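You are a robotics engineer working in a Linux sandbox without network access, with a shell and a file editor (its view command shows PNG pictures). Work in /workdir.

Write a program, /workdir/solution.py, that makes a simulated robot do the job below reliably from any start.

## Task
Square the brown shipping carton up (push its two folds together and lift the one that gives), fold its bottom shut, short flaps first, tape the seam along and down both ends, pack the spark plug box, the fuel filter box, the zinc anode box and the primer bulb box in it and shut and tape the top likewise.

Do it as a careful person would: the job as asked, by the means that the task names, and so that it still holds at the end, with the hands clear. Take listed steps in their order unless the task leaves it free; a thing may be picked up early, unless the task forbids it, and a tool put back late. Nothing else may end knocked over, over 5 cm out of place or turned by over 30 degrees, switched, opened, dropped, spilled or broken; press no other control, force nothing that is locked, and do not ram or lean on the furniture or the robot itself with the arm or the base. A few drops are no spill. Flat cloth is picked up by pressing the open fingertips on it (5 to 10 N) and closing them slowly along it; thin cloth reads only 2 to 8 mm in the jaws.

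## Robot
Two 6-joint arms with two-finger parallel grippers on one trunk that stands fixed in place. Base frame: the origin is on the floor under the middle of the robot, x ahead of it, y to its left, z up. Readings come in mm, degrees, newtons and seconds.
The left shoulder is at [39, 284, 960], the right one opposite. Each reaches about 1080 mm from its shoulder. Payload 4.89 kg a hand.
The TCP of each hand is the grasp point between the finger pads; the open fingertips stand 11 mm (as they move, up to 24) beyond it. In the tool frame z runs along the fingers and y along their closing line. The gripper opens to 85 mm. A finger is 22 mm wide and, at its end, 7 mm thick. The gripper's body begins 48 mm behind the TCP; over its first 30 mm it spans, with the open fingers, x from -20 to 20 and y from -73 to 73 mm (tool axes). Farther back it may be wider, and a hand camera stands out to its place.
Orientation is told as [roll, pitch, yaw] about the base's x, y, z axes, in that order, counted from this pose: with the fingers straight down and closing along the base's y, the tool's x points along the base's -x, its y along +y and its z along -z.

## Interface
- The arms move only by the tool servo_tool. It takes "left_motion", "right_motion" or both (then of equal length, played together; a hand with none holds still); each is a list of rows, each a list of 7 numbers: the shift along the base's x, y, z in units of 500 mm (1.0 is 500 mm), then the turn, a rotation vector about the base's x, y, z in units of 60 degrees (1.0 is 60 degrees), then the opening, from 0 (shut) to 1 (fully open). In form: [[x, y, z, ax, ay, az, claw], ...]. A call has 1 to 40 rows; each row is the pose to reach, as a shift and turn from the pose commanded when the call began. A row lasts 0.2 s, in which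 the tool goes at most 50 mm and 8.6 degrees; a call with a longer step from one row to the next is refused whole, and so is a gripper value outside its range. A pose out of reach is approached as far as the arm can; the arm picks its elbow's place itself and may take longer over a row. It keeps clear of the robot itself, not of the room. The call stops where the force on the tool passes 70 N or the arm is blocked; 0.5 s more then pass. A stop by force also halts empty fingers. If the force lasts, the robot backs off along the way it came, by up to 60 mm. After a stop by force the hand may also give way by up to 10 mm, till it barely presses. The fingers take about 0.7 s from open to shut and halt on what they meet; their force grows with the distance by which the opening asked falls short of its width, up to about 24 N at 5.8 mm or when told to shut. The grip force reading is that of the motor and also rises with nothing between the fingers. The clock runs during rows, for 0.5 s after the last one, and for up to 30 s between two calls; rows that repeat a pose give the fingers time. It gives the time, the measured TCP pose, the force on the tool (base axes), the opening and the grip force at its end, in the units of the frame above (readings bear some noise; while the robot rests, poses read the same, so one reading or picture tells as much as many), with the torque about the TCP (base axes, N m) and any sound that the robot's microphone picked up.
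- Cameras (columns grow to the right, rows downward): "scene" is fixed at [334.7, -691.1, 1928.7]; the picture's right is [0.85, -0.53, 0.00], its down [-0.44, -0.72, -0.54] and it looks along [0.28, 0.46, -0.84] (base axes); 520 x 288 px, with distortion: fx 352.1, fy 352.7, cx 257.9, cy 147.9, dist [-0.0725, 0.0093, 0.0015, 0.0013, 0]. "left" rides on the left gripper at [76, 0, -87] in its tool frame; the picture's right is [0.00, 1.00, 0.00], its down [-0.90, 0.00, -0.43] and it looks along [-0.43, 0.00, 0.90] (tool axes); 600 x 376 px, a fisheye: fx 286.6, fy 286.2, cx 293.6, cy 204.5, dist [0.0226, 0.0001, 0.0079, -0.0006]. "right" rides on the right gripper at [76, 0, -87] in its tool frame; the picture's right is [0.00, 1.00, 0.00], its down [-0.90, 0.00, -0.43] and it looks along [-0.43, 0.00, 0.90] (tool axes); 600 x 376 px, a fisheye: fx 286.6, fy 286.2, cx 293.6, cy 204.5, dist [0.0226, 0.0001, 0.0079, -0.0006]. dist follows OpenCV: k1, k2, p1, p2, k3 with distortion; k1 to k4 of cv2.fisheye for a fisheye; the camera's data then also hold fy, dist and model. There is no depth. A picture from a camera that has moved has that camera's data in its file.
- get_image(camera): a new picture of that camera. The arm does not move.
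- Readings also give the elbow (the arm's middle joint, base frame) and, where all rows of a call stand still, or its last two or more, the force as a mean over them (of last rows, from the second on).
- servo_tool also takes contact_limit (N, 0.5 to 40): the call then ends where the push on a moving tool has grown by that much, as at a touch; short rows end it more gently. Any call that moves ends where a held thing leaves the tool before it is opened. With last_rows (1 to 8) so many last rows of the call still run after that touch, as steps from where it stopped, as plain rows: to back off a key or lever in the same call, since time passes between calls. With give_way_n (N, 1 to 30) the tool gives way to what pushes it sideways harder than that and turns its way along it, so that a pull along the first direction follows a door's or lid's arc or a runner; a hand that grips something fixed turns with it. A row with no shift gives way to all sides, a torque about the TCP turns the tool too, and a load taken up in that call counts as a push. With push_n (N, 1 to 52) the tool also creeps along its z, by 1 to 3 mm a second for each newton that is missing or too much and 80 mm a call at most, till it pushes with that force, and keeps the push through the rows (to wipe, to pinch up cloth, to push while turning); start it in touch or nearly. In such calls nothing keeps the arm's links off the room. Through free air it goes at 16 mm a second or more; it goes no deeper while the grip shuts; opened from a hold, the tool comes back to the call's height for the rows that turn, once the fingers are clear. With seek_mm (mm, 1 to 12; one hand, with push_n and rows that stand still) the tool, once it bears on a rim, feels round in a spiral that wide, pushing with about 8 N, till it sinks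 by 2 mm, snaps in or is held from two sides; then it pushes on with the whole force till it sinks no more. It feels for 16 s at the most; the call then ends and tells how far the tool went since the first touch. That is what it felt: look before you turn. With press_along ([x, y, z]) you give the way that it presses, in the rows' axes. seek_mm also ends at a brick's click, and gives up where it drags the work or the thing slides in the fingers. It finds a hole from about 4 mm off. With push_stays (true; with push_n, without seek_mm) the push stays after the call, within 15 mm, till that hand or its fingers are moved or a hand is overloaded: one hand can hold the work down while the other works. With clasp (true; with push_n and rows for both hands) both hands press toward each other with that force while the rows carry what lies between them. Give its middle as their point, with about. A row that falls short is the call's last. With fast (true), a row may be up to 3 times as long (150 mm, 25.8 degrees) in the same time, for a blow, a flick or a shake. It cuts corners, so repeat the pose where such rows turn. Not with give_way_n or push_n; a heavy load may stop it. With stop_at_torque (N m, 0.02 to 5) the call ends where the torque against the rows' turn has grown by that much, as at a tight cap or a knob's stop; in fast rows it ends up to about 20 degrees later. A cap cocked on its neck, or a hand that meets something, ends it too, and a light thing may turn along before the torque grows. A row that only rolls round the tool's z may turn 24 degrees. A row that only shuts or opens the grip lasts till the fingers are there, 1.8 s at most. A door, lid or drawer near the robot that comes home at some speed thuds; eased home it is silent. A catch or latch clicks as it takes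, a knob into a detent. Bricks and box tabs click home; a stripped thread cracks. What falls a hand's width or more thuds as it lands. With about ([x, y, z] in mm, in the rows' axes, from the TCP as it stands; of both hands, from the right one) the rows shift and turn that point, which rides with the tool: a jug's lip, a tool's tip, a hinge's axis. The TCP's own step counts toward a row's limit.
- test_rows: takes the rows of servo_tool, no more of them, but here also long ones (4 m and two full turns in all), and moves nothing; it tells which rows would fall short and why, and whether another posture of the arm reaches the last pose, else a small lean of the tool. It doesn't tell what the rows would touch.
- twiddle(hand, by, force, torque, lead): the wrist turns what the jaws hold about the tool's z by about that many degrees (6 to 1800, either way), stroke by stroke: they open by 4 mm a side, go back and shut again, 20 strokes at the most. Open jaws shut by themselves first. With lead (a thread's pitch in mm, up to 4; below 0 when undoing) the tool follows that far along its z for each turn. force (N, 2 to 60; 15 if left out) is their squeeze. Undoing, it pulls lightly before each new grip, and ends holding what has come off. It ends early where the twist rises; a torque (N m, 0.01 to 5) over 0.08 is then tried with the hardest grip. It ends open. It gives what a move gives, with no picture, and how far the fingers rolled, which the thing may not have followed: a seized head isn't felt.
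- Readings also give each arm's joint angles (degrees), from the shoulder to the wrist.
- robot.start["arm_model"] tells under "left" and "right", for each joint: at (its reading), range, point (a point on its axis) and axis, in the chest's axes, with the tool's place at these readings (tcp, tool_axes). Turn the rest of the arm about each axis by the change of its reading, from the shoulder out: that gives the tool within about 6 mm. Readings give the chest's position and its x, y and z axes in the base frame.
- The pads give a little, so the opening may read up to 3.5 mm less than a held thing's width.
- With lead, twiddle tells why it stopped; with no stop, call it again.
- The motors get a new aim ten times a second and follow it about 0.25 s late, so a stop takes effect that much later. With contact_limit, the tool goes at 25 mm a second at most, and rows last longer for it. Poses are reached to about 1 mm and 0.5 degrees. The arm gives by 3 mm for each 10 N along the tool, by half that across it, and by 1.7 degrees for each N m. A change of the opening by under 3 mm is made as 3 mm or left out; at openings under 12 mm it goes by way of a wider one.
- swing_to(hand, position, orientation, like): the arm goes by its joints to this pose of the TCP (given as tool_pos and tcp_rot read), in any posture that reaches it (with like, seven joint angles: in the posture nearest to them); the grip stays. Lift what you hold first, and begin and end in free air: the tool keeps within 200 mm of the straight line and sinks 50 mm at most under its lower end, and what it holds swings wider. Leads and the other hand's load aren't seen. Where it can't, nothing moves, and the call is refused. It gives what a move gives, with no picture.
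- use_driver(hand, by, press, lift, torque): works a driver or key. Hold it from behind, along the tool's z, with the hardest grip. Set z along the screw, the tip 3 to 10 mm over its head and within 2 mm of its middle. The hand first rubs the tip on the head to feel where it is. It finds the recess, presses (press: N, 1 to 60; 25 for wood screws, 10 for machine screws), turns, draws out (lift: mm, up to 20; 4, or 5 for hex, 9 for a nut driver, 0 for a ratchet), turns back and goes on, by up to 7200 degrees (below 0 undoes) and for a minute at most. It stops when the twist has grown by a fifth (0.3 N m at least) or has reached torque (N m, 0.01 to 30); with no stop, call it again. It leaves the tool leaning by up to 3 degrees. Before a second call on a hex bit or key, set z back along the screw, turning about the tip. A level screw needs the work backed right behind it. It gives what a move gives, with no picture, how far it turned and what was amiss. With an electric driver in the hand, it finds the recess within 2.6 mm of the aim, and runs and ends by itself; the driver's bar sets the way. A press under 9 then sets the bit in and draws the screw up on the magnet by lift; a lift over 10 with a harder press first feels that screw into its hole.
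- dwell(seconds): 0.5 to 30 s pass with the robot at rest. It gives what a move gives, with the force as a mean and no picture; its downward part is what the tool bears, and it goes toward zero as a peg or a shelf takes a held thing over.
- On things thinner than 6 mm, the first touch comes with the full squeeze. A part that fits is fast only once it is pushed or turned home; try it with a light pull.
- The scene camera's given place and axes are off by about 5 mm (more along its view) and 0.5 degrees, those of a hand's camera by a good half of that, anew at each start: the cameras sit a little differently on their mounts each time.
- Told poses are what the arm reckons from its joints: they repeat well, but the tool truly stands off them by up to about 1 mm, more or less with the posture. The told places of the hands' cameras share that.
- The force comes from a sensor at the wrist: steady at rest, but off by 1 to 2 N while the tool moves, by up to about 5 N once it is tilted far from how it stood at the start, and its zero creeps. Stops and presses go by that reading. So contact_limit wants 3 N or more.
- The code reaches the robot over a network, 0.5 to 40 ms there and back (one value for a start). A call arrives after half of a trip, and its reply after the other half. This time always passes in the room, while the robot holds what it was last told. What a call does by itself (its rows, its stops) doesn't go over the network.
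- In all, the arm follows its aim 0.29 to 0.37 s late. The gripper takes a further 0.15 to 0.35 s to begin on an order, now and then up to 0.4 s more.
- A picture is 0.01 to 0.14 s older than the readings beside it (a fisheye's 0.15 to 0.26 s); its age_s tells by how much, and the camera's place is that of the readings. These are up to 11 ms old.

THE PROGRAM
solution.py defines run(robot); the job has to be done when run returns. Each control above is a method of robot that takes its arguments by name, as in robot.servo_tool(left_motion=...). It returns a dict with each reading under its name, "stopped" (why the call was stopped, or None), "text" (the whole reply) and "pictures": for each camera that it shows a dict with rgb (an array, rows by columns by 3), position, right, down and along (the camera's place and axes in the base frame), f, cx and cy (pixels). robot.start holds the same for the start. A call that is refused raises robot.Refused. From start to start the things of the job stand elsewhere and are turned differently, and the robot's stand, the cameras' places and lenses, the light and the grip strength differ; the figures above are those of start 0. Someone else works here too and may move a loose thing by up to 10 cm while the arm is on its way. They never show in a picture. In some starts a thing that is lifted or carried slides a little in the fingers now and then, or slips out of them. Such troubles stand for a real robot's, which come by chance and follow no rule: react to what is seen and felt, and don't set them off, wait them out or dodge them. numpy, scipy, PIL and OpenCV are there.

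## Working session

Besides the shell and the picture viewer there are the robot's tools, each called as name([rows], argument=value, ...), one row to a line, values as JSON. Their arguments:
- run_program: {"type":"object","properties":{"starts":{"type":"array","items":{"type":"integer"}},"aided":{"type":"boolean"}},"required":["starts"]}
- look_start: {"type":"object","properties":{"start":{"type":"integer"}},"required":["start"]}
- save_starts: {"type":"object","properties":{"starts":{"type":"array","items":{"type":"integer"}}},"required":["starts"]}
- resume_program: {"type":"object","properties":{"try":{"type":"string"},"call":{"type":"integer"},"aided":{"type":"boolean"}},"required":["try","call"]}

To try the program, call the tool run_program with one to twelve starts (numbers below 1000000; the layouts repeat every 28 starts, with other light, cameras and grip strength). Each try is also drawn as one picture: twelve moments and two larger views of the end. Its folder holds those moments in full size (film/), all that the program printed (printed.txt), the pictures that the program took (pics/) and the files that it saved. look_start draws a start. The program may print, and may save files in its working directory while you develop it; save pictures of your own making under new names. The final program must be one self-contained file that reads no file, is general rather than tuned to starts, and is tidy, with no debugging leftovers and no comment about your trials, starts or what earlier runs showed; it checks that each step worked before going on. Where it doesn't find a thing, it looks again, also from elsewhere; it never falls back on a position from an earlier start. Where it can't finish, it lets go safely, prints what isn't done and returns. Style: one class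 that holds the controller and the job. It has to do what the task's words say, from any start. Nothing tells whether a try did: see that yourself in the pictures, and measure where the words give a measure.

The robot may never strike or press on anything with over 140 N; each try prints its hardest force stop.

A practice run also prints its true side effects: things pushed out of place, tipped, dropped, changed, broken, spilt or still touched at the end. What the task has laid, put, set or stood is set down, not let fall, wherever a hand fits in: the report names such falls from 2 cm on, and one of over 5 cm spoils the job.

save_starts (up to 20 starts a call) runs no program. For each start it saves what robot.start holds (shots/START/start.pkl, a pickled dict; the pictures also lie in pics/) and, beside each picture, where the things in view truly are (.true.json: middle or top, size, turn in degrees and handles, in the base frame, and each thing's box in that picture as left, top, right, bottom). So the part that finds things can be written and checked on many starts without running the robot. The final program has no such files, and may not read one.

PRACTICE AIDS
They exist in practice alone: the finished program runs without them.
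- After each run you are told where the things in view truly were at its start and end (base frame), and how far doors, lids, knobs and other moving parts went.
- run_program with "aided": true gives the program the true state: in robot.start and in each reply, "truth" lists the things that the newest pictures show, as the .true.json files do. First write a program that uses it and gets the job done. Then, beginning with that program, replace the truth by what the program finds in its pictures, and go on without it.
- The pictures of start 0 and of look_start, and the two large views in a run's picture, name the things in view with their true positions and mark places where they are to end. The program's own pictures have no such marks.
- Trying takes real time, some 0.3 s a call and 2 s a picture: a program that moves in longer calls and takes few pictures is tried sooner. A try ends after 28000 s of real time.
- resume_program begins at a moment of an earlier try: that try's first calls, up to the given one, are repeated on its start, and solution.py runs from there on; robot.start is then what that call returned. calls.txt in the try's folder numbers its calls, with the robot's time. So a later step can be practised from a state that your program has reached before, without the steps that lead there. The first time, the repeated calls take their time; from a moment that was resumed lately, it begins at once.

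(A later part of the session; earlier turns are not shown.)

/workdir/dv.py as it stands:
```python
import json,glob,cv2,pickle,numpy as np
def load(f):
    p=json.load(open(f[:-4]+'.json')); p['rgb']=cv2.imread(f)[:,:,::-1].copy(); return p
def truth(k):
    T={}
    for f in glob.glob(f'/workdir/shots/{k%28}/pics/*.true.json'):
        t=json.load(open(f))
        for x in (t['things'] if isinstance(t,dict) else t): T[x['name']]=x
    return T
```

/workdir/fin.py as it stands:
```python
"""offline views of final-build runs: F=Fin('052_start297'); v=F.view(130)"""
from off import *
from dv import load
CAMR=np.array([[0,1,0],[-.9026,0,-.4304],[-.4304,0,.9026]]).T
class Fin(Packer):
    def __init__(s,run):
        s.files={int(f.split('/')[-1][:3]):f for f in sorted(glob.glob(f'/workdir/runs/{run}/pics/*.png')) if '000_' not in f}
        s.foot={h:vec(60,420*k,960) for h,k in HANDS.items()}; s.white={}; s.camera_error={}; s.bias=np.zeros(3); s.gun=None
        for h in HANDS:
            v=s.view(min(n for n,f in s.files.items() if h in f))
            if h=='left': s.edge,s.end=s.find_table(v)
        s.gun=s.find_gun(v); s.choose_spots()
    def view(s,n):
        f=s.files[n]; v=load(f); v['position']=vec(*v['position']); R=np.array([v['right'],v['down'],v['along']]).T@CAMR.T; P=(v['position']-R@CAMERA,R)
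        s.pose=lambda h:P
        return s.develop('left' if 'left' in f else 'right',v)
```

run_program(starts=[7107,7108,7109,7111,7112,7113,7115,7117,7119,7121,7122,7127])

```text
start 7107: the program ran to its end; ended at 957 s after 400 calls; force stops 0; side effects: none; picture: runs/082_start7107/film.png
truly, at the start (base frame, mm): brown shipping carton middle [746.0, -164.0, 742.0], turned -9.0 degrees; spark plug box middle [674.0, 195.0, 754.0], turned -94.0 degrees; brown shipping carton inside top [739.0, -208.0, 818.0], turned -9.0 degrees; fuel filter box middle [755.0, 340.0, 760.0], turned 177.0 degrees; zinc anode box middle [748.0, 106.0, 755.0], turned -94.0 degrees; primer bulb box middle [891.0, 60.0, 761.0], turned 13.0 degrees; red tape gun middle [801.0, -428.0, 769.0], turned 36.0 degrees; brown shipping carton left bottom flap middle [698.0, -242.0, 748.0], turned to 0.0 degrees (shut 90.0, open 0.0); brown shipping carton front bottom flap middle [732.0, -251.0, 742.0], turned to 0.0 degrees (shut 90.0, open 0.0); brown shipping carton back bottom flap middle [880.0, -275.0, 751.0], turned to 0.0 degrees (shut 90.0, open 0.0); brown shipping carton left wall middle [712.0, -158.0, 748.0], turned to 2.0 degrees (shut 90.0, open 0.0); brown shipping carton back wall middle [894.0, -188.0, 751.0], turned to 178.0 degrees (shut 90.0, open 0.0); brown shipping carton left top flap middle [726.0, -74.0, 748.0], turned to 0.0 degrees (shut 90.0, open 0.0); brown shipping carton front top flap middle [761.0, -76.0, 742.0], turned to 0.0 degrees (shut 90.0, open 0.0); brown shipping carton back top flap middle [909.0, -100.0, 751.0], turned to 0.0 degrees (shut 90.0, open 0.0)
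truly, at the end (base frame, mm): brown shipping carton middle [779.0, -59.0, 792.0], turned -46.0 degrees; brown shipping carton back top flap middle [697.0, -140.0, 843.0], turned to 90.0 degrees (shut 90.0, open 0.0); brown shipping carton right top flap middle [775.0, -166.0, 839.0], turned to 89.8 degrees (shut 90.0, open 0.0)
truly, parts that move: brown shipping carton left bottom flap turns from 90 (shut) to 0 (open) degrees: 0 at the start, 0 to 93 on the way, 89.7 at the end; brown shipping carton front bottom flap turns from 90 (shut) to 0 (open) degrees: 0 at the start, 0 to 90.3 on the way, 90 at the end; brown shipping carton back bottom flap turns from 90 (shut) to 0 (open) degrees: 0 at the start, -0.3 to 90.3 on the way, 90 at the end; brown shipping carton left wall turns from 90 (shut) to 0 (open) degrees: 2 at the start, 2 to 135 on the way, 89.3 at the end; brown shipping carton back wall turns from 90 (shut) to 0 (open) degrees: 178 at the start, 45 to 178 on the way, 90.7 at the end; brown shipping carton left top flap turns from 90 (shut) to 0 (open) degrees: 0 at the start, 0 to 92.3 on the way, 89.8 at the end; brown shipping carton front top flap turns from 90 (shut) to 0 (open) degrees: 0 at the start, -0.2 to 90.3 on the way, 90.1 at the end; brown shipping carton back top flap turns from 90 (shut) to 0 (open) degrees: 0 at the start, -1.5 to 90.3 on the way, 90 at the end
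Trouble while trying to shut and tape the top: stopped in row 15 (right hand): the held thing left the tool; the commanded pose is now the measured one
The carton is packed and taped.

start 7108: the program ran to its end; ended at 875 s after 373 calls; force stops 0; side effects: none; picture: runs/082_start7108/film.png
truly, at the start (base frame, mm): spark plug box middle [786.0, 12.0, 754.0], turned 100.0 degrees; brown shipping carton inside top [884.0, -204.0, 818.0], turned -134.0 degrees; fuel filter box middle [775.0, 220.0, 760.0], turned 107.0 degrees; zinc anode box middle [884.0, 6.0, 755.0], turned 157.0 degrees; primer bulb box middle [822.0, 114.0, 761.0], turned 26.0 degrees; brown shipping carton right bottom flap middle [726.0, -309.0, 744.0], turned to -0.0 degrees (shut 90.0, open 0.0); brown shipping carton back bottom flap middle [747.0, -281.0, 751.0], turned to 0.0 degrees (shut 90.0, open 0.0); brown shipping carton right wall middle [786.0, -368.0, 744.0], turned to 2.0 degrees (shut 90.0, open 0.0); brown shipping carton back wall middle [811.0, -343.0, 751.0], turned to 178.0 degrees (shut 90.0, open 0.0); brown shipping carton right top flap middle [847.0, -427.0, 744.0], turned to -0.0 degrees (shut 90.0, open 0.0); brown shipping carton back top flap middle [875.0, -405.0, 751.0], turned to 0.0 degrees (shut 90.0, open 0.0); brown shipping carton front bottom flap middle [852.0, -174.0, 742.0], turned to 0.0 degrees (shut 90.0, open 0.0); brown shipping carton left bottom flap middle [879.0, -151.0, 748.0], turned to 0.0 degrees (shut 90.0, open 0.0); brown shipping carton left wall middle [940.0, -210.0, 748.0], turned to 2.0 degrees (shut 90.0, open 0.0); brown shipping carton front top flap middle [979.0, -298.0, 742.0], turned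 to 0.0 degrees (shut 90.0, open 0.0); red tape gun middle [844.0, -606.0, 769.0], turned 10.0 degrees
truly, at the end (base frame, mm): brown shipping carton middle [777.0, -60.0, 792.0], turned -46.0 degrees; brown shipping carton back top flap middle [697.0, -143.0, 843.0], turned to 89.7 degrees (shut 90.0, open 0.0); brown shipping carton right top flap middle [774.0, -168.0, 839.0], turned to 89.7 degrees (shut 90.0, open 0.0)
truly, parts that move: brown shipping carton right bottom flap turns from 90 (shut) to 0 (open) degrees: -0 at the start, -0 to 94.3 on the way, 89.7 at the end; brown shipping carton back bottom flap turns from 90 (shut) to 0 (open) degrees: 0 at the start, -0.3 to 90.3 on the way, 90 at the end; brown shipping carton right wall turns from 90 (shut) to 0 (open) degrees: 2 at the start, 2 to 135 on the way, 88.7 at the end; brown shipping carton back wall turns from 90 (shut) to 0 (open) degrees: 178 at the start, 45 to 178 on the way, 91.3 at the end; brown shipping carton right top flap turns from 90 (shut) to 0 (open) degrees: -0 at the start, -0.1 to 93.4 on the way, 89.7 at the end; brown shipping carton back top flap turns from 90 (shut) to 0 (open) degrees: 0 at the start, -1.3 to 90.1 on the way, 89.7 at the end; brown shipping carton front bottom flap turns from 90 (shut) to 0 (open) degrees: 0 at the start, -0.1 to 90.2 on the way, 90 at the end; brown shipping carton left bottom flap turns from 90 (shut) to 0 (open) degrees: 0 at the start, 0 to 93.5 on the way, 89.7 at the end
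The carton is packed and taped.

start 7109: the program ran to its end; ended at 921 s after 381 calls; force stops 0; side effects: none; picture: runs/082_start7109/film.png
truly, at the start (base frame, mm): brown shipping carton middle [835.0, -171.0, 742.0], turned -90.0 degrees; spark plug box middle [660.0, 153.0, 754.0], turned -46.0 degrees; brown shipping carton inside top [790.0, -171.0, 818.0], turned -90.0 degrees; fuel filter box middle [775.0, 189.0, 760.0], turned -118.0 degrees; zinc anode box middle [912.0, 170.0, 755.0], turned 11.0 degrees; primer bulb box middle [813.0, 44.0, 761.0], turned -135.0 degrees; brown shipping carton back bottom flap middle [746.0, -321.0, 751.0], turned to 0.0 degrees (shut 90.0, open 0.0); brown shipping carton front bottom flap middle [746.0, -171.0, 742.0], turned to 0.0 degrees (shut 90.0, open 0.0); brown shipping carton left bottom flap middle [750.0, -136.0, 748.0], turned to 0.0 degrees (shut 90.0, open 0.0); brown shipping carton right bottom flap middle [750.0, -356.0, 744.0], turned to -0.0 degrees (shut 90.0, open 0.0); brown shipping carton back wall middle [835.0, -321.0, 751.0], turned to 178.0 degrees (shut 90.0, open 0.0); brown shipping carton left wall middle [835.0, -136.0, 748.0], turned to 2.0 degrees (shut 90.0, open 0.0); red tape gun middle [788.0, -511.0, 769.0], turned 30.0 degrees; brown shipping carton back top flap middle [924.0, -320.0, 751.0], turned to 0.0 degrees (shut 90.0, open 0.0); brown shipping carton front top flap middle [924.0, -171.0, 742.0], turned to 0.0 degrees (shut 90.0, open 0.0); brown shipping carton left top flap middle [920.0, -135.0, 748.0], turned to 0.0 degrees (shut 90.0, open 0.0)
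truly, at the end (base frame, mm): brown shipping carton middle [779.0, -61.0, 792.0], turned -45.0 degrees; brown shipping carton back top flap middle [698.0, -143.0, 843.0], turned to 90.0 degrees (shut 90.0, open 0.0); brown shipping carton right top flap middle [777.0, -167.0, 839.0], turned to 89.8 degrees (shut 90.0, open 0.0)
truly, parts that move: brown shipping carton back bottom flap turns from 90 (shut) to 0 (open) degrees: 0 at the start, 0 to 90.3 on the way, 90 at the end; brown shipping carton front bottom flap turns from 90 (shut) to 0 (open) degrees: 0 at the start, 0 to 90 on the way, 90 at the end; brown shipping carton left bottom flap turns from 90 (shut) to 0 (open) degrees: 0 at the start, 0 to 93.4 on the way, 89.7 at the end; brown shipping carton right bottom flap turns from 90 (shut) to 0 (open) degrees: -0 at the start, -0 to 93.5 on the way, 89.7 at the end; brown shipping carton back wall turns from 90 (shut) to 0 (open) degrees: 178 at the start, 45 to 178 on the way, 90.5 at the end; brown shipping carton left wall turns from 90 (shut) to 0 (open) degrees: 2 at the start, 2 to 135 on the way, 89.5 at the end; brown shipping carton back top flap turns from 90 (shut) to 0 (open) degrees: 0 at the start, -1.9 to 90.3 on the way, 90 at the end; brown shipping carton front top flap turns from 90 (shut) to 0 (open) degrees: 0 at the start, -0.1 to 90.3 on the way, 90.1 at the end
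Trouble while trying to pack the spark plug box: stopped in row 14 (left hand): the held thing left the tool; the commanded pose is now the measured one
The carton is packed and taped.

start 7111: the program ran to its end; ended at 991 s after 420 calls; force stops 0; side effects: none; picture: runs/082_start7111/film.png
truly, at the start (base frame, mm): brown shipping carton middle [769.0, -63.0, 742.0], turned -73.0 degrees; spark plug box middle [697.0, 230.0, 754.0], turned -149.0 degrees; brown shipping carton inside top [726.0, -76.0, 818.0], turned -73.0 degrees; fuel filter box middle [719.0, 121.0, 760.0], turned 162.0 degrees; zinc anode box middle [997.0, 259.0, 755.0], turned 134.0 degrees; primer bulb box middle [841.0, 196.0, 761.0], turned 23.0 degrees; brown shipping carton back bottom flap middle [727.0, -232.0, 751.0], turned to 0.0 degrees (shut 90.0, open 0.0); brown shipping carton front bottom flap middle [684.0, -89.0, 742.0], turned to 0.0 degrees (shut 90.0, open 0.0); brown shipping carton left bottom flap middle [677.0, -54.0, 748.0], turned to 0.0 degrees (shut 90.0, open 0.0); brown shipping carton back wall middle [812.0, -206.0, 751.0], turned to 178.0 degrees (shut 90.0, open 0.0); brown shipping carton left wall middle [759.0, -29.0, 748.0], turned to 2.0 degrees (shut 90.0, open 0.0)
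truly, at the end (base frame, mm): brown shipping carton middle [778.0, -61.0, 792.0], turned -45.0 degrees; brown shipping carton back top flap middle [697.0, -144.0, 843.0], turned to 89.8 degrees (shut 90.0, open 0.0); brown shipping carton right top flap middle [776.0, -168.0, 839.0], turned to 89.7 degrees (shut 90.0, open 0.0)
truly, parts that move: brown shipping carton back bottom flap turns from 90 (shut) to 0 (open) degrees: 0 at the start, -0.4 to 90.3 on the way, 90 at the end; brown shipping carton front bottom flap turns from 90 (shut) to 0 (open) degrees: 0 at the start, 0 to 90.3 on the way, 90 at the end; brown shipping carton left bottom flap turns from 90 (shut) to 0 (open) degrees: 0 at the start, 0 to 92.9 on the way, 89.7 at the end; brown shipping carton back wall turns from 90 (shut) to 0 (open) degrees: 178 at the start, 45 to 178 on the way, 90.7 at the end; brown shipping carton left wall turns from 90 (shut) to 0 (open) degrees: 2 at the start, 2 to 135 on the way, 89.3 at the end; brown shipping carton left top flap turns from 90 (shut) to 0 (open) degrees: 0 at the start, 0 to 92.1 on the way, 89.7 at the end; brown shipping carton front top flap turns from 90 (shut) to 0 (open) degrees: 0 at the start, -0.2 to 90.3 on the way, 90 at the end; brown shipping carton back top flap turns from 90 (shut) to 0 (open) degrees: 0 at the start, -2 to 90 on the way, 89.8 at the end
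Trouble while trying to shut and tape the bottom: stopped in row 24 (right hand): the held thing left the tool; the commanded pose is now the measured one
The carton is packed and taped.

start 7112: the program ran to its end; ended at 948 s after 392 calls; force stops 0; side effects: none; picture: runs/082_start7112/film.png
truly, at the start (base frame, mm): brown shipping carton middle [753.0, -225.0, 742.0], turned -95.0 degrees; spark plug box middle [715.0, 136.0, 754.0], turned -68.0 degrees; brown shipping carton inside top [709.0, -221.0, 818.0], turned -95.0 degrees; fuel filter box middle [819.0, 188.0, 760.0], turned -132.0 degrees; zinc anode box middle [762.0, -1.0, 755.0], turned -135.0 degrees; primer bulb box middle [901.0, 9.0, 761.0], turned -19.0 degrees; brown shipping carton back bottom flap middle [651.0, -366.0, 751.0], turned to 0.0 degrees (shut 90.0, open 0.0); brown shipping carton front bottom flap middle [665.0, -217.0, 742.0], turned to 0.0 degrees (shut 90.0, open 0.0); brown shipping carton back wall middle [740.0, -374.0, 751.0], turned to 178.0 degrees (shut 90.0, open 0.0); brown shipping carton left bottom flap middle [672.0, -182.0, 748.0], turned to 0.0 degrees (shut 90.0, open 0.0); brown shipping carton left wall middle [756.0, -190.0, 748.0], turned to 2.0 degrees (shut 90.0, open 0.0)
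truly, at the end (base frame, mm): brown shipping carton middle [778.0, -60.0, 792.0], turned -45.0 degrees; brown shipping carton back top flap middle [697.0, -143.0, 843.0], turned to 90.0 degrees (shut 90.0, open 0.0); brown shipping carton right top flap middle [777.0, -167.0, 839.0], turned to 89.8 degrees (shut 90.0, open 0.0)
truly, parts that move: brown shipping carton back bottom flap turns from 90 (shut) to 0 (open) degrees: 0 at the start, 0 to 90.3 on the way, 90 at the end; brown shipping carton front bottom flap turns from 90 (shut) to 0 (open) degrees: 0 at the start, -0.1 to 90.3 on the way, 90 at the end; brown shipping carton back wall turns from 90 (shut) to 0 (open) degrees: 178 at the start, 45 to 178 on the way, 90.2 at the end; brown shipping carton left bottom flap turns from 90 (shut) to 0 (open) degrees: 0 at the start, 0 to 93.4 on the way, 89.7 at the end; brown shipping carton left wall turns from 90 (shut) to 0 (open) degrees: 2 at the start, 2 to 135 on the way, 89.8 at the end; brown shipping carton left top flap turns from 90 (shut) to 0 (open) degrees: 0 at the start, 0 to 90 on the way, 89.8 at the end; brown shipping carton front top flap turns from 90 (shut) to 0 (open) degrees: 0 at the start, 0 to 90.3 on the way, 90.1 at the end; brown shipping carton back top flap turns from 90 (shut) to 0 (open) degrees: 0 at the start, -1.8 to 90.3 on the way, 90 at the end
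The carton is packed and taped.

start 7113: the program ran to its end; ended at 877 s after 367 calls; force stops 0; side effects: none; picture: runs/082_start7113/film.png
truly, at the start (base frame, mm): spark plug box middle [656.0, 81.0, 754.0], turned -169.0 degrees; brown shipping carton inside top [743.0, -111.0, 818.0], turned -67.0 degrees; fuel filter box middle [654.0, 192.0, 760.0], turned 12.0 degrees; zinc anode box middle [763.0, 149.0, 755.0], turned -86.0 degrees; primer bulb box middle [893.0, 122.0, 761.0], turned -168.0 degrees; brown shipping carton back bottom flap middle [760.0, -266.0, 751.0], turned to 0.0 degrees (shut 90.0, open 0.0); brown shipping carton back wall middle [842.0, -232.0, 751.0], turned to 178.0 degrees (shut 90.0, open 0.0); brown shipping carton front bottom flap middle [702.0, -128.0, 742.0], turned to 0.0 degrees (shut 90.0, open 0.0); red tape gun middle [835.0, -455.0, 769.0], turned 15.0 degrees; brown shipping carton left bottom flap middle [692.0, -95.0, 748.0], turned to 0.0 degrees (shut 90.0, open 0.0); brown shipping carton left wall middle [770.0, -61.0, 748.0], turned to 2.0 degrees (shut 90.0, open 0.0); brown shipping carton back top flap middle [924.0, -197.0, 751.0], turned to 0.0 degrees (shut 90.0, open 0.0)
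truly, at the end (base frame, mm): brown shipping carton middle [780.0, -61.0, 792.0], turned -46.0 degrees; brown shipping carton back top flap middle [698.0, -143.0, 843.0], turned to 90.0 degrees (shut 90.0, open 0.0); brown shipping carton right top flap middle [777.0, -168.0, 839.0], turned to 89.8 degrees (shut 90.0, open 0.0)
truly, parts that move: brown shipping carton back bottom flap turns from 90 (shut) to 0 (open) degrees: 0 at the start, -0.3 to 90.3 on the way, 90 at the end; brown shipping carton back wall turns from 90 (shut) to 0 (open) degrees: 178 at the start, 45 to 178 on the way, 90.8 at the end; brown shipping carton front bottom flap turns from 90 (shut) to 0 (open) degrees: 0 at the start, 0 to 90.3 on the way, 90 at the end; brown shipping carton left bottom flap turns from 90 (shut) to 0 (open) degrees: 0 at the start, 0 to 93.9 on the way, 89.7 at the end; brown shipping carton left wall turns from 90 (shut) to 0 (open) degrees: 2 at the start, 2 to 135 on the way, 89.2 at the end; brown shipping carton back top flap turns from 90 (shut) to 0 (open) degrees: 0 at the start, -2.3 to 90.3 on the way, 90 at the end; brown shipping carton left top flap turns from 90 (shut) to 0 (open) degrees: 0 at the start, 0 to 91.6 on the way, 89.8 at the end; brown shipping carton front top flap turns from 90 (shut) to 0 (open) degrees: 0 at the start, -0.1 to 90.3 on the way, 90.1 at the end
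The carton is packed and taped.

start 7115: the program ran to its end; ended at 973 s after 409 calls; force stops 0; side effects: none; picture: runs/082_start7115/film.png
truly, at the start (base frame, mm): brown shipping carton middle [850.0, -232.0, 742.0], turned -110.0 degrees; spark plug box middle [802.0, 250.0, 754.0], turned 41.0 degrees; brown shipping carton inside top [808.0, -217.0, 818.0], turned -110.0 degrees; fuel filter box middle [865.0, 143.0, 760.0], turned -90.0 degrees; zinc anode box middle [754.0, 2.0, 755.0], turned -111.0 degrees; primer bulb box middle [992.0, -19.0, 761.0], turned 0.0 degrees; brown shipping carton back bottom flap middle [714.0, -342.0, 751.0], turned to 0.0 degrees (shut 90.0, open 0.0); brown shipping carton right bottom flap middle [705.0, -376.0, 744.0], turned to -0.0 degrees (shut 90.0, open 0.0); brown shipping carton front bottom flap middle [767.0, -201.0, 742.0], turned to 0.0 degrees (shut 90.0, open 0.0); brown shipping carton back wall middle [797.0, -373.0, 751.0], turned to 178.0 degrees (shut 90.0, open 0.0); brown shipping carton left bottom flap middle [783.0, -170.0, 748.0], turned to 0.0 degrees (shut 90.0, open 0.0); brown shipping carton left wall middle [862.0, -200.0, 748.0], turned to 2.0 degrees (shut 90.0, open 0.0); brown shipping carton back top flap middle [881.0, -404.0, 751.0], turned to 0.0 degrees (shut 90.0, open 0.0)
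truly, at the end (base frame, mm): brown shipping carton middle [779.0, -60.0, 792.0], turned -46.0 degrees; brown shipping carton back top flap middle [698.0, -142.0, 843.0], turned to 90.0 degrees (shut 90.0, open 0.0); brown shipping carton right top flap middle [776.0, -167.0, 839.0], turned to 89.8 degrees (shut 90.0, open 0.0)
truly, parts that move: brown shipping carton back bottom flap turns from 90 (shut) to 0 (open) degrees: 0 at the start, -0.4 to 90.3 on the way, 90 at the end; brown shipping carton right bottom flap turns from 90 (shut) to 0 (open) degrees: -0 at the start, -0 to 93.7 on the way, 89.7 at the end; brown shipping carton front bottom flap turns from 90 (shut) to 0 (open) degrees: 0 at the start, -0.1 to 90.2 on the way, 90 at the end; brown shipping carton back wall turns from 90 (shut) to 0 (open) degrees: 178 at the start, 45 to 178 on the way, 90.7 at the end; brown shipping carton left bottom flap turns from 90 (shut) to 0 (open) degrees: 0 at the start, 0 to 93.4 on the way, 89.7 at the end; brown shipping carton left wall turns from 90 (shut) to 0 (open) degrees: 2 at the start, 2 to 135 on the way, 89.3 at the end; brown shipping carton back top flap turns from 90 (shut) to 0 (open) degrees: 0 at the start, -1.7 to 90.3 on the way, 90 at the end; brown shipping carton left top flap turns from 90 (shut) to 0 (open) degrees: 0 at the start, 0 to 91.8 on the way, 89.8 at the end
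Trouble while trying to shut and tape the bottom: stopped in row 9 (right hand): the held thing left the tool; the commanded pose is now the measured one
The carton is packed and taped.

start 7117: the program ran to its end; ended at 870 s after 362 calls; force stops 0; side effects: none; picture: runs/082_start7117/film.png
truly, at the start (base frame, mm): brown shipping carton middle [696.0, -278.0, 742.0], turned -84.0 degrees; spark plug box middle [660.0, -69.0, 754.0], turned -69.0 degrees; brown shipping carton inside top [651.0, -282.0, 818.0], turned -84.0 degrees; fuel filter box middle [757.0, 162.0, 760.0], turned 151.0 degrees; zinc anode box middle [759.0, -5.0, 755.0], turned 25.0 degrees; primer bulb box middle [887.0, 114.0, 761.0], turned 133.0 degrees; brown shipping carton back bottom flap middle [623.0, -436.0, 751.0], turned to 0.0 degrees (shut 90.0, open 0.0); brown shipping carton right bottom flap middle [631.0, -471.0, 744.0], turned to -0.0 degrees (shut 90.0, open 0.0); brown shipping carton back wall middle [711.0, -427.0, 751.0], turned to 178.0 degrees (shut 90.0, open 0.0); brown shipping carton right wall middle [715.0, -462.0, 744.0], turned to 2.0 degrees (shut 90.0, open 0.0); brown shipping carton back top flap middle [800.0, -417.0, 751.0], turned to 0.0 degrees (shut 90.0, open 0.0); brown shipping carton front bottom flap middle [607.0, -287.0, 742.0], turned to 0.0 degrees (shut 90.0, open 0.0); brown shipping carton left bottom flap middle [607.0, -252.0, 748.0], turned to 0.0 degrees (shut 90.0, open 0.0); brown shipping carton left wall middle [692.0, -243.0, 748.0], turned to 2.0 degrees (shut 90.0, open 0.0); red tape gun middle [827.0, -670.0, 769.0], turned 20.0 degrees; brown shipping carton front top flap middle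 [784.0, -268.0, 742.0], turned to 0.0 degrees (shut 90.0, open 0.0)
truly, at the end (base frame, mm): brown shipping carton middle [778.0, -59.0, 792.0], turned -45.0 degrees; brown shipping carton back top flap middle [697.0, -141.0, 843.0], turned to 89.7 degrees (shut 90.0, open 0.0); brown shipping carton right top flap middle [775.0, -166.0, 839.0], turned to 89.7 degrees (shut 90.0, open 0.0)
truly, parts that move: brown shipping carton back bottom flap turns from 90 (shut) to 0 (open) degrees: 0 at the start, -0.3 to 90.3 on the way, 90 at the end; brown shipping carton right bottom flap turns from 90 (shut) to 0 (open) degrees: -0 at the start, -0.1 to 93 on the way, 89.7 at the end; brown shipping carton back wall turns from 90 (shut) to 0 (open) degrees: 178 at the start, 45 to 178 on the way, 90.6 at the end; brown shipping carton right wall turns from 90 (shut) to 0 (open) degrees: 2 at the start, 2 to 135 on the way, 89.4 at the end; brown shipping carton back top flap turns from 90 (shut) to 0 (open) degrees: 0 at the start, -0.9 to 90.1 on the way, 89.7 at the end; brown shipping carton front bottom flap turns from 90 (shut) to 0 (open) degrees: 0 at the start, 0 to 90.3 on the way, 90 at the end; brown shipping carton left bottom flap turns from 90 (shut) to 0 (open) degrees: 0 at the start, 0 to 93 on the way, 89.7 at the end; brown shipping carton left wall turns from 90 (shut) to 0 (open) degrees: 2 at the start, 2 to 135 on the way, 89.4 at the end
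The carton is packed and taped.

start 7119: the program ran to its end; ended at 1277 s after 555 calls; force stops 0; side effects: none; picture: runs/082_start7119/film.png
truly, at the start (base frame, mm): brown shipping carton middle [775.0, -195.0, 742.0], turned -90.0 degrees; spark plug box middle [712.0, 152.0, 754.0], turned -5.0 degrees; brown shipping carton inside top [730.0, -195.0, 818.0], turned -90.0 degrees; fuel filter box middle [946.0, 28.0, 760.0], turned -82.0 degrees; zinc anode box middle [862.0, 147.0, 755.0], turned -146.0 degrees; primer bulb box middle [820.0, -14.0, 761.0], turned -118.0 degrees; brown shipping carton back bottom flap middle [686.0, -345.0, 751.0], turned to 0.0 degrees (shut 90.0, open 0.0); brown shipping carton back wall middle [775.0, -345.0, 751.0], turned to 178.0 degrees (shut 90.0, open 0.0); brown shipping carton front bottom flap middle [686.0, -195.0, 742.0], turned to 0.0 degrees (shut 90.0, open 0.0); brown shipping carton left bottom flap middle [690.0, -160.0, 748.0], turned to 0.0 degrees (shut 90.0, open 0.0); brown shipping carton back top flap middle [864.0, -345.0, 751.0], turned to 0.0 degrees (shut 90.0, open 0.0); brown shipping carton left wall middle [775.0, -160.0, 748.0], turned to 2.0 degrees (shut 90.0, open 0.0); red tape gun middle [794.0, -606.0, 769.0], turned 10.0 degrees; brown shipping carton front top flap middle [864.0, -195.0, 742.0], turned to 0.0 degrees (shut 90.0, open 0.0); brown shipping carton left top flap middle [860.0, -160.0, 748.0], turned to 0.0 degrees (shut 90.0, open 0.0)
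truly, at the end (base frame, mm): brown shipping carton middle [777.0, -61.0, 792.0], turned -45.0 degrees; brown shipping carton back top flap middle [695.0, -143.0, 843.0], turned to 89.8 degrees (shut 90.0, open 0.0); brown shipping carton right top flap middle [775.0, -168.0, 839.0], turned to 89.7 degrees (shut 90.0, open 0.0)
truly, parts that move: brown shipping carton back bottom flap turns from 90 (shut) to 0 (open) degrees: 0 at the start, -0.3 to 90.3 on the way, 90 at the end; brown shipping carton back wall turns from 90 (shut) to 0 (open) degrees: 178 at the start, 45 to 178 on the way, 90.2 at the end; brown shipping carton front bottom flap turns from 90 (shut) to 0 (open) degrees: 0 at the start, 0 to 90.3 on the way, 90 at the end; brown shipping carton left bottom flap turns from 90 (shut) to 0 (open) degrees: 0 at the start, 0 to 93.4 on the way, 89.7 at the end; brown shipping carton back top flap turns from 90 (shut) to 0 (open) degrees: 0 at the start, -1.3 to 90.1 on the way, 89.8 at the end; brown shipping carton left wall turns from 90 (shut) to 0 (open) degrees: 2 at the start, 2 to 135 on the way, 89.8 at the end; brown shipping carton front top flap turns from 90 (shut) to 0 (open) degrees: 0 at the start, -0.1 to 90.3 on the way, 90 at the end; brown shipping carton left top flap turns from 90 (shut) to 0 (open) degrees: 0 at the start, 0 to 90 on the way, 89.7 at the end
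Trouble while trying to make room for the carton: stopped in row 6 (left hand): the held thing left the tool; the commanded pose is now the measured one
Trouble while trying to make room for the carton: stopped in row 5 (left hand): the held thing left the tool; the commanded pose is now the measured one
Trouble while trying to shut and tape the bottom: stopped in row 8 (right hand): the held thing left the tool; the commanded pose is now the measured one
Trouble while trying to shut and tape the bottom: stopped in row 4 (right hand): the held thing left the tool; the commanded pose is now the measured one
Trouble while trying to shut and tape the bottom: stopped in row 29 (right hand): the held thing left the tool; the commanded pose is now the measured one
Trouble while trying to pack the spark plug box: stopped in row 13 (left hand): the held thing left the tool; the commanded pose is now the measured one
The carton is packed and taped.

start 7121: the program ran to its end; ended at 978 s after 403 calls; force stops 0; side effects: none; picture: runs/082_start7121/film.png
truly, at the start (base frame, mm): brown shipping carton middle [883.0, -221.0, 742.0], turned -79.0 degrees; spark plug box middle [797.0, -6.0, 754.0], turned -101.0 degrees; brown shipping carton inside top [839.0, -229.0, 818.0], turned -79.0 degrees; fuel filter box middle [828.0, 83.0, 760.0], turned -179.0 degrees; zinc anode box middle [914.0, 1.0, 755.0], turned -65.0 degrees; primer bulb box middle [1014.0, 161.0, 761.0], turned 103.0 degrees; brown shipping carton back bottom flap middle [824.0, -385.0, 751.0], turned to 0.0 degrees (shut 90.0, open 0.0); brown shipping carton front bottom flap middle [796.0, -237.0, 742.0], turned to 0.0 degrees (shut 90.0, open 0.0); brown shipping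 carton left bottom flap middle [793.0, -202.0, 748.0], turned to 0.0 degrees (shut 90.0, open 0.0); brown shipping carton back wall middle [911.0, -368.0, 751.0], turned to 178.0 degrees (shut 90.0, open 0.0); brown shipping carton left wall middle [876.0, -186.0, 748.0], turned to 2.0 degrees (shut 90.0, open 0.0)
truly, at the end (base frame, mm): brown shipping carton middle [859.0, -60.0, 792.0], turned -46.0 degrees
truly, parts that move: brown shipping carton back bottom flap turns from 90 (shut) to 0 (open) degrees: 0 at the start, -0.4 to 90.3 on the way, 90 at the end; brown shipping carton front bottom flap turns from 90 (shut) to 0 (open) degrees: 0 at the start, -0.1 to 90.1 on the way, 90 at the end; brown shipping carton left bottom flap turns from 90 (shut) to 0 (open) degrees: 0 at the start, 0 to 93.4 on the way, 89.7 at the end; brown shipping carton back wall turns from 90 (shut) to 0 (open) degrees: 178 at the start, 45 to 178 on the way, 90.8 at the end; brown shipping carton left wall turns from 90 (shut) to 0 (open) degrees: 2 at the start, 2 to 135 on the way, 89.2 at the end; brown shipping carton left top flap turns from 90 (shut) to 0 (open) degrees: 0 at the start, 0 to 92.5 on the way, 89.7 at the end; brown shipping carton front top flap turns from 90 (shut) to 0 (open) degrees: 0 at the start, 0 to 90.3 on the way, 90 at the end; brown shipping carton back top flap turns from 90 (shut) to 0 (open) degrees: 0 at the start, -1.1 to 90.1 on the way, 89.8 at the end
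The carton is packed and taped.

start 7122: the program ran to its end; ended at 855 s after 363 calls; force stops 0; side effects: none; picture: runs/082_start7122/film.png
truly, at the start (base frame, mm): spark plug box middle [669.0, 348.0, 754.0], turned 60.0 degrees; brown shipping carton inside top [811.0, -50.0, 818.0], turned -120.0 degrees; fuel filter box middle [749.0, 105.0, 760.0], turned -161.0 degrees; zinc anode box middle [732.0, 202.0, 755.0], turned 119.0 degrees; primer bulb box middle [904.0, 153.0, 761.0], turned -60.0 degrees; brown shipping carton back bottom flap middle [697.0, -157.0, 751.0], turned to 0.0 degrees (shut 90.0, open 0.0); brown shipping carton right bottom flap middle [682.0, -189.0, 744.0], turned to -0.0 degrees (shut 90.0, open 0.0); brown shipping carton back wall middle [773.0, -202.0, 751.0], turned to 178.0 degrees (shut 90.0, open 0.0); brown shipping carton front bottom flap middle [772.0, -28.0, 742.0], turned to 0.0 degrees (shut 90.0, open 0.0); brown shipping carton back top flap middle [850.0, -247.0, 751.0], turned to 0.0 degrees (shut 90.0, open 0.0); brown shipping carton left bottom flap middle [793.0, 1.0, 748.0], turned to 0.0 degrees (shut 90.0, open 0.0); brown shipping carton left wall middle [867.0, -42.0, 748.0], turned to 2.0 degrees (shut 90.0, open 0.0); brown shipping carton front top flap middle [926.0, -117.0, 742.0], turned to 0.0 degrees (shut 90.0, open 0.0); brown shipping carton left top flap middle [940.0, -85.0, 748.0], turned to 0.0 degrees (shut 90.0, open 0.0)
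truly, at the end (base frame, mm): brown shipping carton middle [777.0, -60.0, 792.0], turned -45.0 degrees; brown shipping carton back top flap middle [697.0, -143.0, 843.0], turned to 90.0 degrees (shut 90.0, open 0.0); brown shipping carton right top flap middle [774.0, -168.0, 839.0], turned to 89.8 degrees (shut 90.0, open 0.0)
truly, parts that move: brown shipping carton back bottom flap turns from 90 (shut) to 0 (open) degrees: 0 at the start, -0.1 to 90.3 on the way, 90 at the end; brown shipping carton right bottom flap turns from 90 (shut) to 0 (open) degrees: -0 at the start, -0 to 93.3 on the way, 89.7 at the end; brown shipping carton back wall turns from 90 (shut) to 0 (open) degrees: 178 at the start, 45 to 178 on the way, 91.3 at the end; brown shipping carton front bottom flap turns from 90 (shut) to 0 (open) degrees: 0 at the start, 0 to 90.3 on the way, 90 at the end; brown shipping carton back top flap turns from 90 (shut) to 0 (open) degrees: 0 at the start, -1.8 to 90.3 on the way, 90 at the end; brown shipping carton left bottom flap turns from 90 (shut) to 0 (open) degrees: 0 at the start, 0 to 93.2 on the way, 89.7 at the end; brown shipping carton left wall turns from 90 (shut) to 0 (open) degrees: 2 at the start, 2 to 135 on the way, 88.7 at the end; brown shipping carton front top flap turns from 90 (shut) to 0 (open) degrees: 0 at the start, -0.2 to 90.3 on the way, 90.2 at the end
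The carton is packed and taped.

start 7127: the program ran to its end; ended at 882 s after 367 calls; force stops 0; side effects: none; picture: runs/082_start7127/film.png
truly, at the start (base frame, mm): brown shipping carton middle [825.0, -95.0, 742.0], turned -90.0 degrees; spark plug box middle [670.0, 137.0, 754.0], turned -101.0 degrees; brown shipping carton inside top [780.0, -95.0, 818.0], turned -90.0 degrees; fuel filter box middle [805.0, 282.0, 760.0], turned 24.0 degrees; zinc anode box middle [763.0, 166.0, 755.0], turned 162.0 degrees; primer bulb box middle [932.0, 124.0, 761.0], turned -7.0 degrees; brown shipping carton back bottom flap middle [736.0, -245.0, 751.0], turned to 0.0 degrees (shut 90.0, open 0.0); brown shipping carton right bottom flap middle [740.0, -280.0, 744.0], turned to -0.0 degrees (shut 90.0, open 0.0); brown shipping carton front bottom flap middle [736.0, -95.0, 742.0], turned to 0.0 degrees (shut 90.0, open 0.0); brown shipping carton left bottom flap middle [740.0, -60.0, 748.0], turned to 0.0 degrees (shut 90.0, open 0.0); brown shipping carton back wall middle [825.0, -245.0, 751.0], turned to 178.0 degrees (shut 90.0, open 0.0)
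truly, at the end (base frame, mm): brown shipping carton middle [779.0, -60.0, 792.0], turned -46.0 degrees; brown shipping carton back top flap middle [698.0, -142.0, 843.0], turned to 90.0 degrees (shut 90.0, open 0.0); brown shipping carton right top flap middle [776.0, -167.0, 839.0], turned to 89.8 degrees (shut 90.0, open 0.0)
truly, parts that move: brown shipping carton back bottom flap turns from 90 (shut) to 0 (open) degrees: 0 at the start, -0.3 to 90.3 on the way, 90 at the end; brown shipping carton right bottom flap turns from 90 (shut) to 0 (open) degrees: -0 at the start, -0.1 to 93.7 on the way, 89.7 at the end; brown shipping carton front bottom flap turns from 90 (shut) to 0 (open) degrees: 0 at the start, 0 to 90.3 on the way, 90 at the end; brown shipping carton left bottom flap turns from 90 (shut) to 0 (open) degrees: 0 at the start, 0 to 93.4 on the way, 89.7 at the end; brown shipping carton back wall turns from 90 (shut) to 0 (open) degrees: 178 at the start, 45 to 178 on the way, 90.9 at the end; brown shipping carton left wall turns from 90 (shut) to 0 (open) degrees: 2 at the start, 2 to 135 on the way, 89.1 at the end; brown shipping carton left top flap turns from 90 (shut) to 0 (open) degrees: 0 at the start, 0 to 91.2 on the way, 89.8 at the end; brown shipping carton front top flap turns from 90 (shut) to 0 (open) degrees: 0 at the start, 0 to 90.3 on the way, 90.1 at the end
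The carton is packed and taped.
```

```bash
cd /workdir && cp solution.py final_082.py && cp -r src src_082 && python3 chk.py 082; python3 leaf.py 082 2>/dev/null | tail -12
```

```text
23 082_start7107 [1204. -180.  -92.] 0.97 moved [1. 4. 0.] 0.92
24 082_start7108 [1210. -277.  -90.] 0.99 moved [ 2. -1.  1.] 0.99
25 082_start7109 [1134. -318.  -95.] 0.99 moved [-1.  1.  0.] 0.98
27 082_start7111 [1206.  -16.  -80.] 0.96 moved [ 2. -0. -0.] 0.98
0 082_start7112 [1140. -148. -103.] 0.98 moved [2. 0. 0.] 0.99
1 082_start7113 [1216. -115.  -81.] 0.97 moved [0. 1. 0.] 0.98
3 082_start7115 [1232. -176.  -75.] 0.97 moved [-1. -1.  1.] 0.99
5 082_start7117 [1098. -272.  -85.] 0.98 moved [-0. -0.  0.] 0.99
7 082_start7119 [1161. -269.  -90.] 0.99 moved [-1. -1.  0.] 0.99
9 082_start7121 [1262. -178.  -90.] 0.98 moved [-1.  1. -0.] 0.99
10 082_start7122 [1193.  -61.  -86.] 0.98 moved [-0. -1. -0.] 0.99
15 082_start7127 [1210. -168.  -91.] 0.99 moved [-2. -0.  0.] 0.99
```

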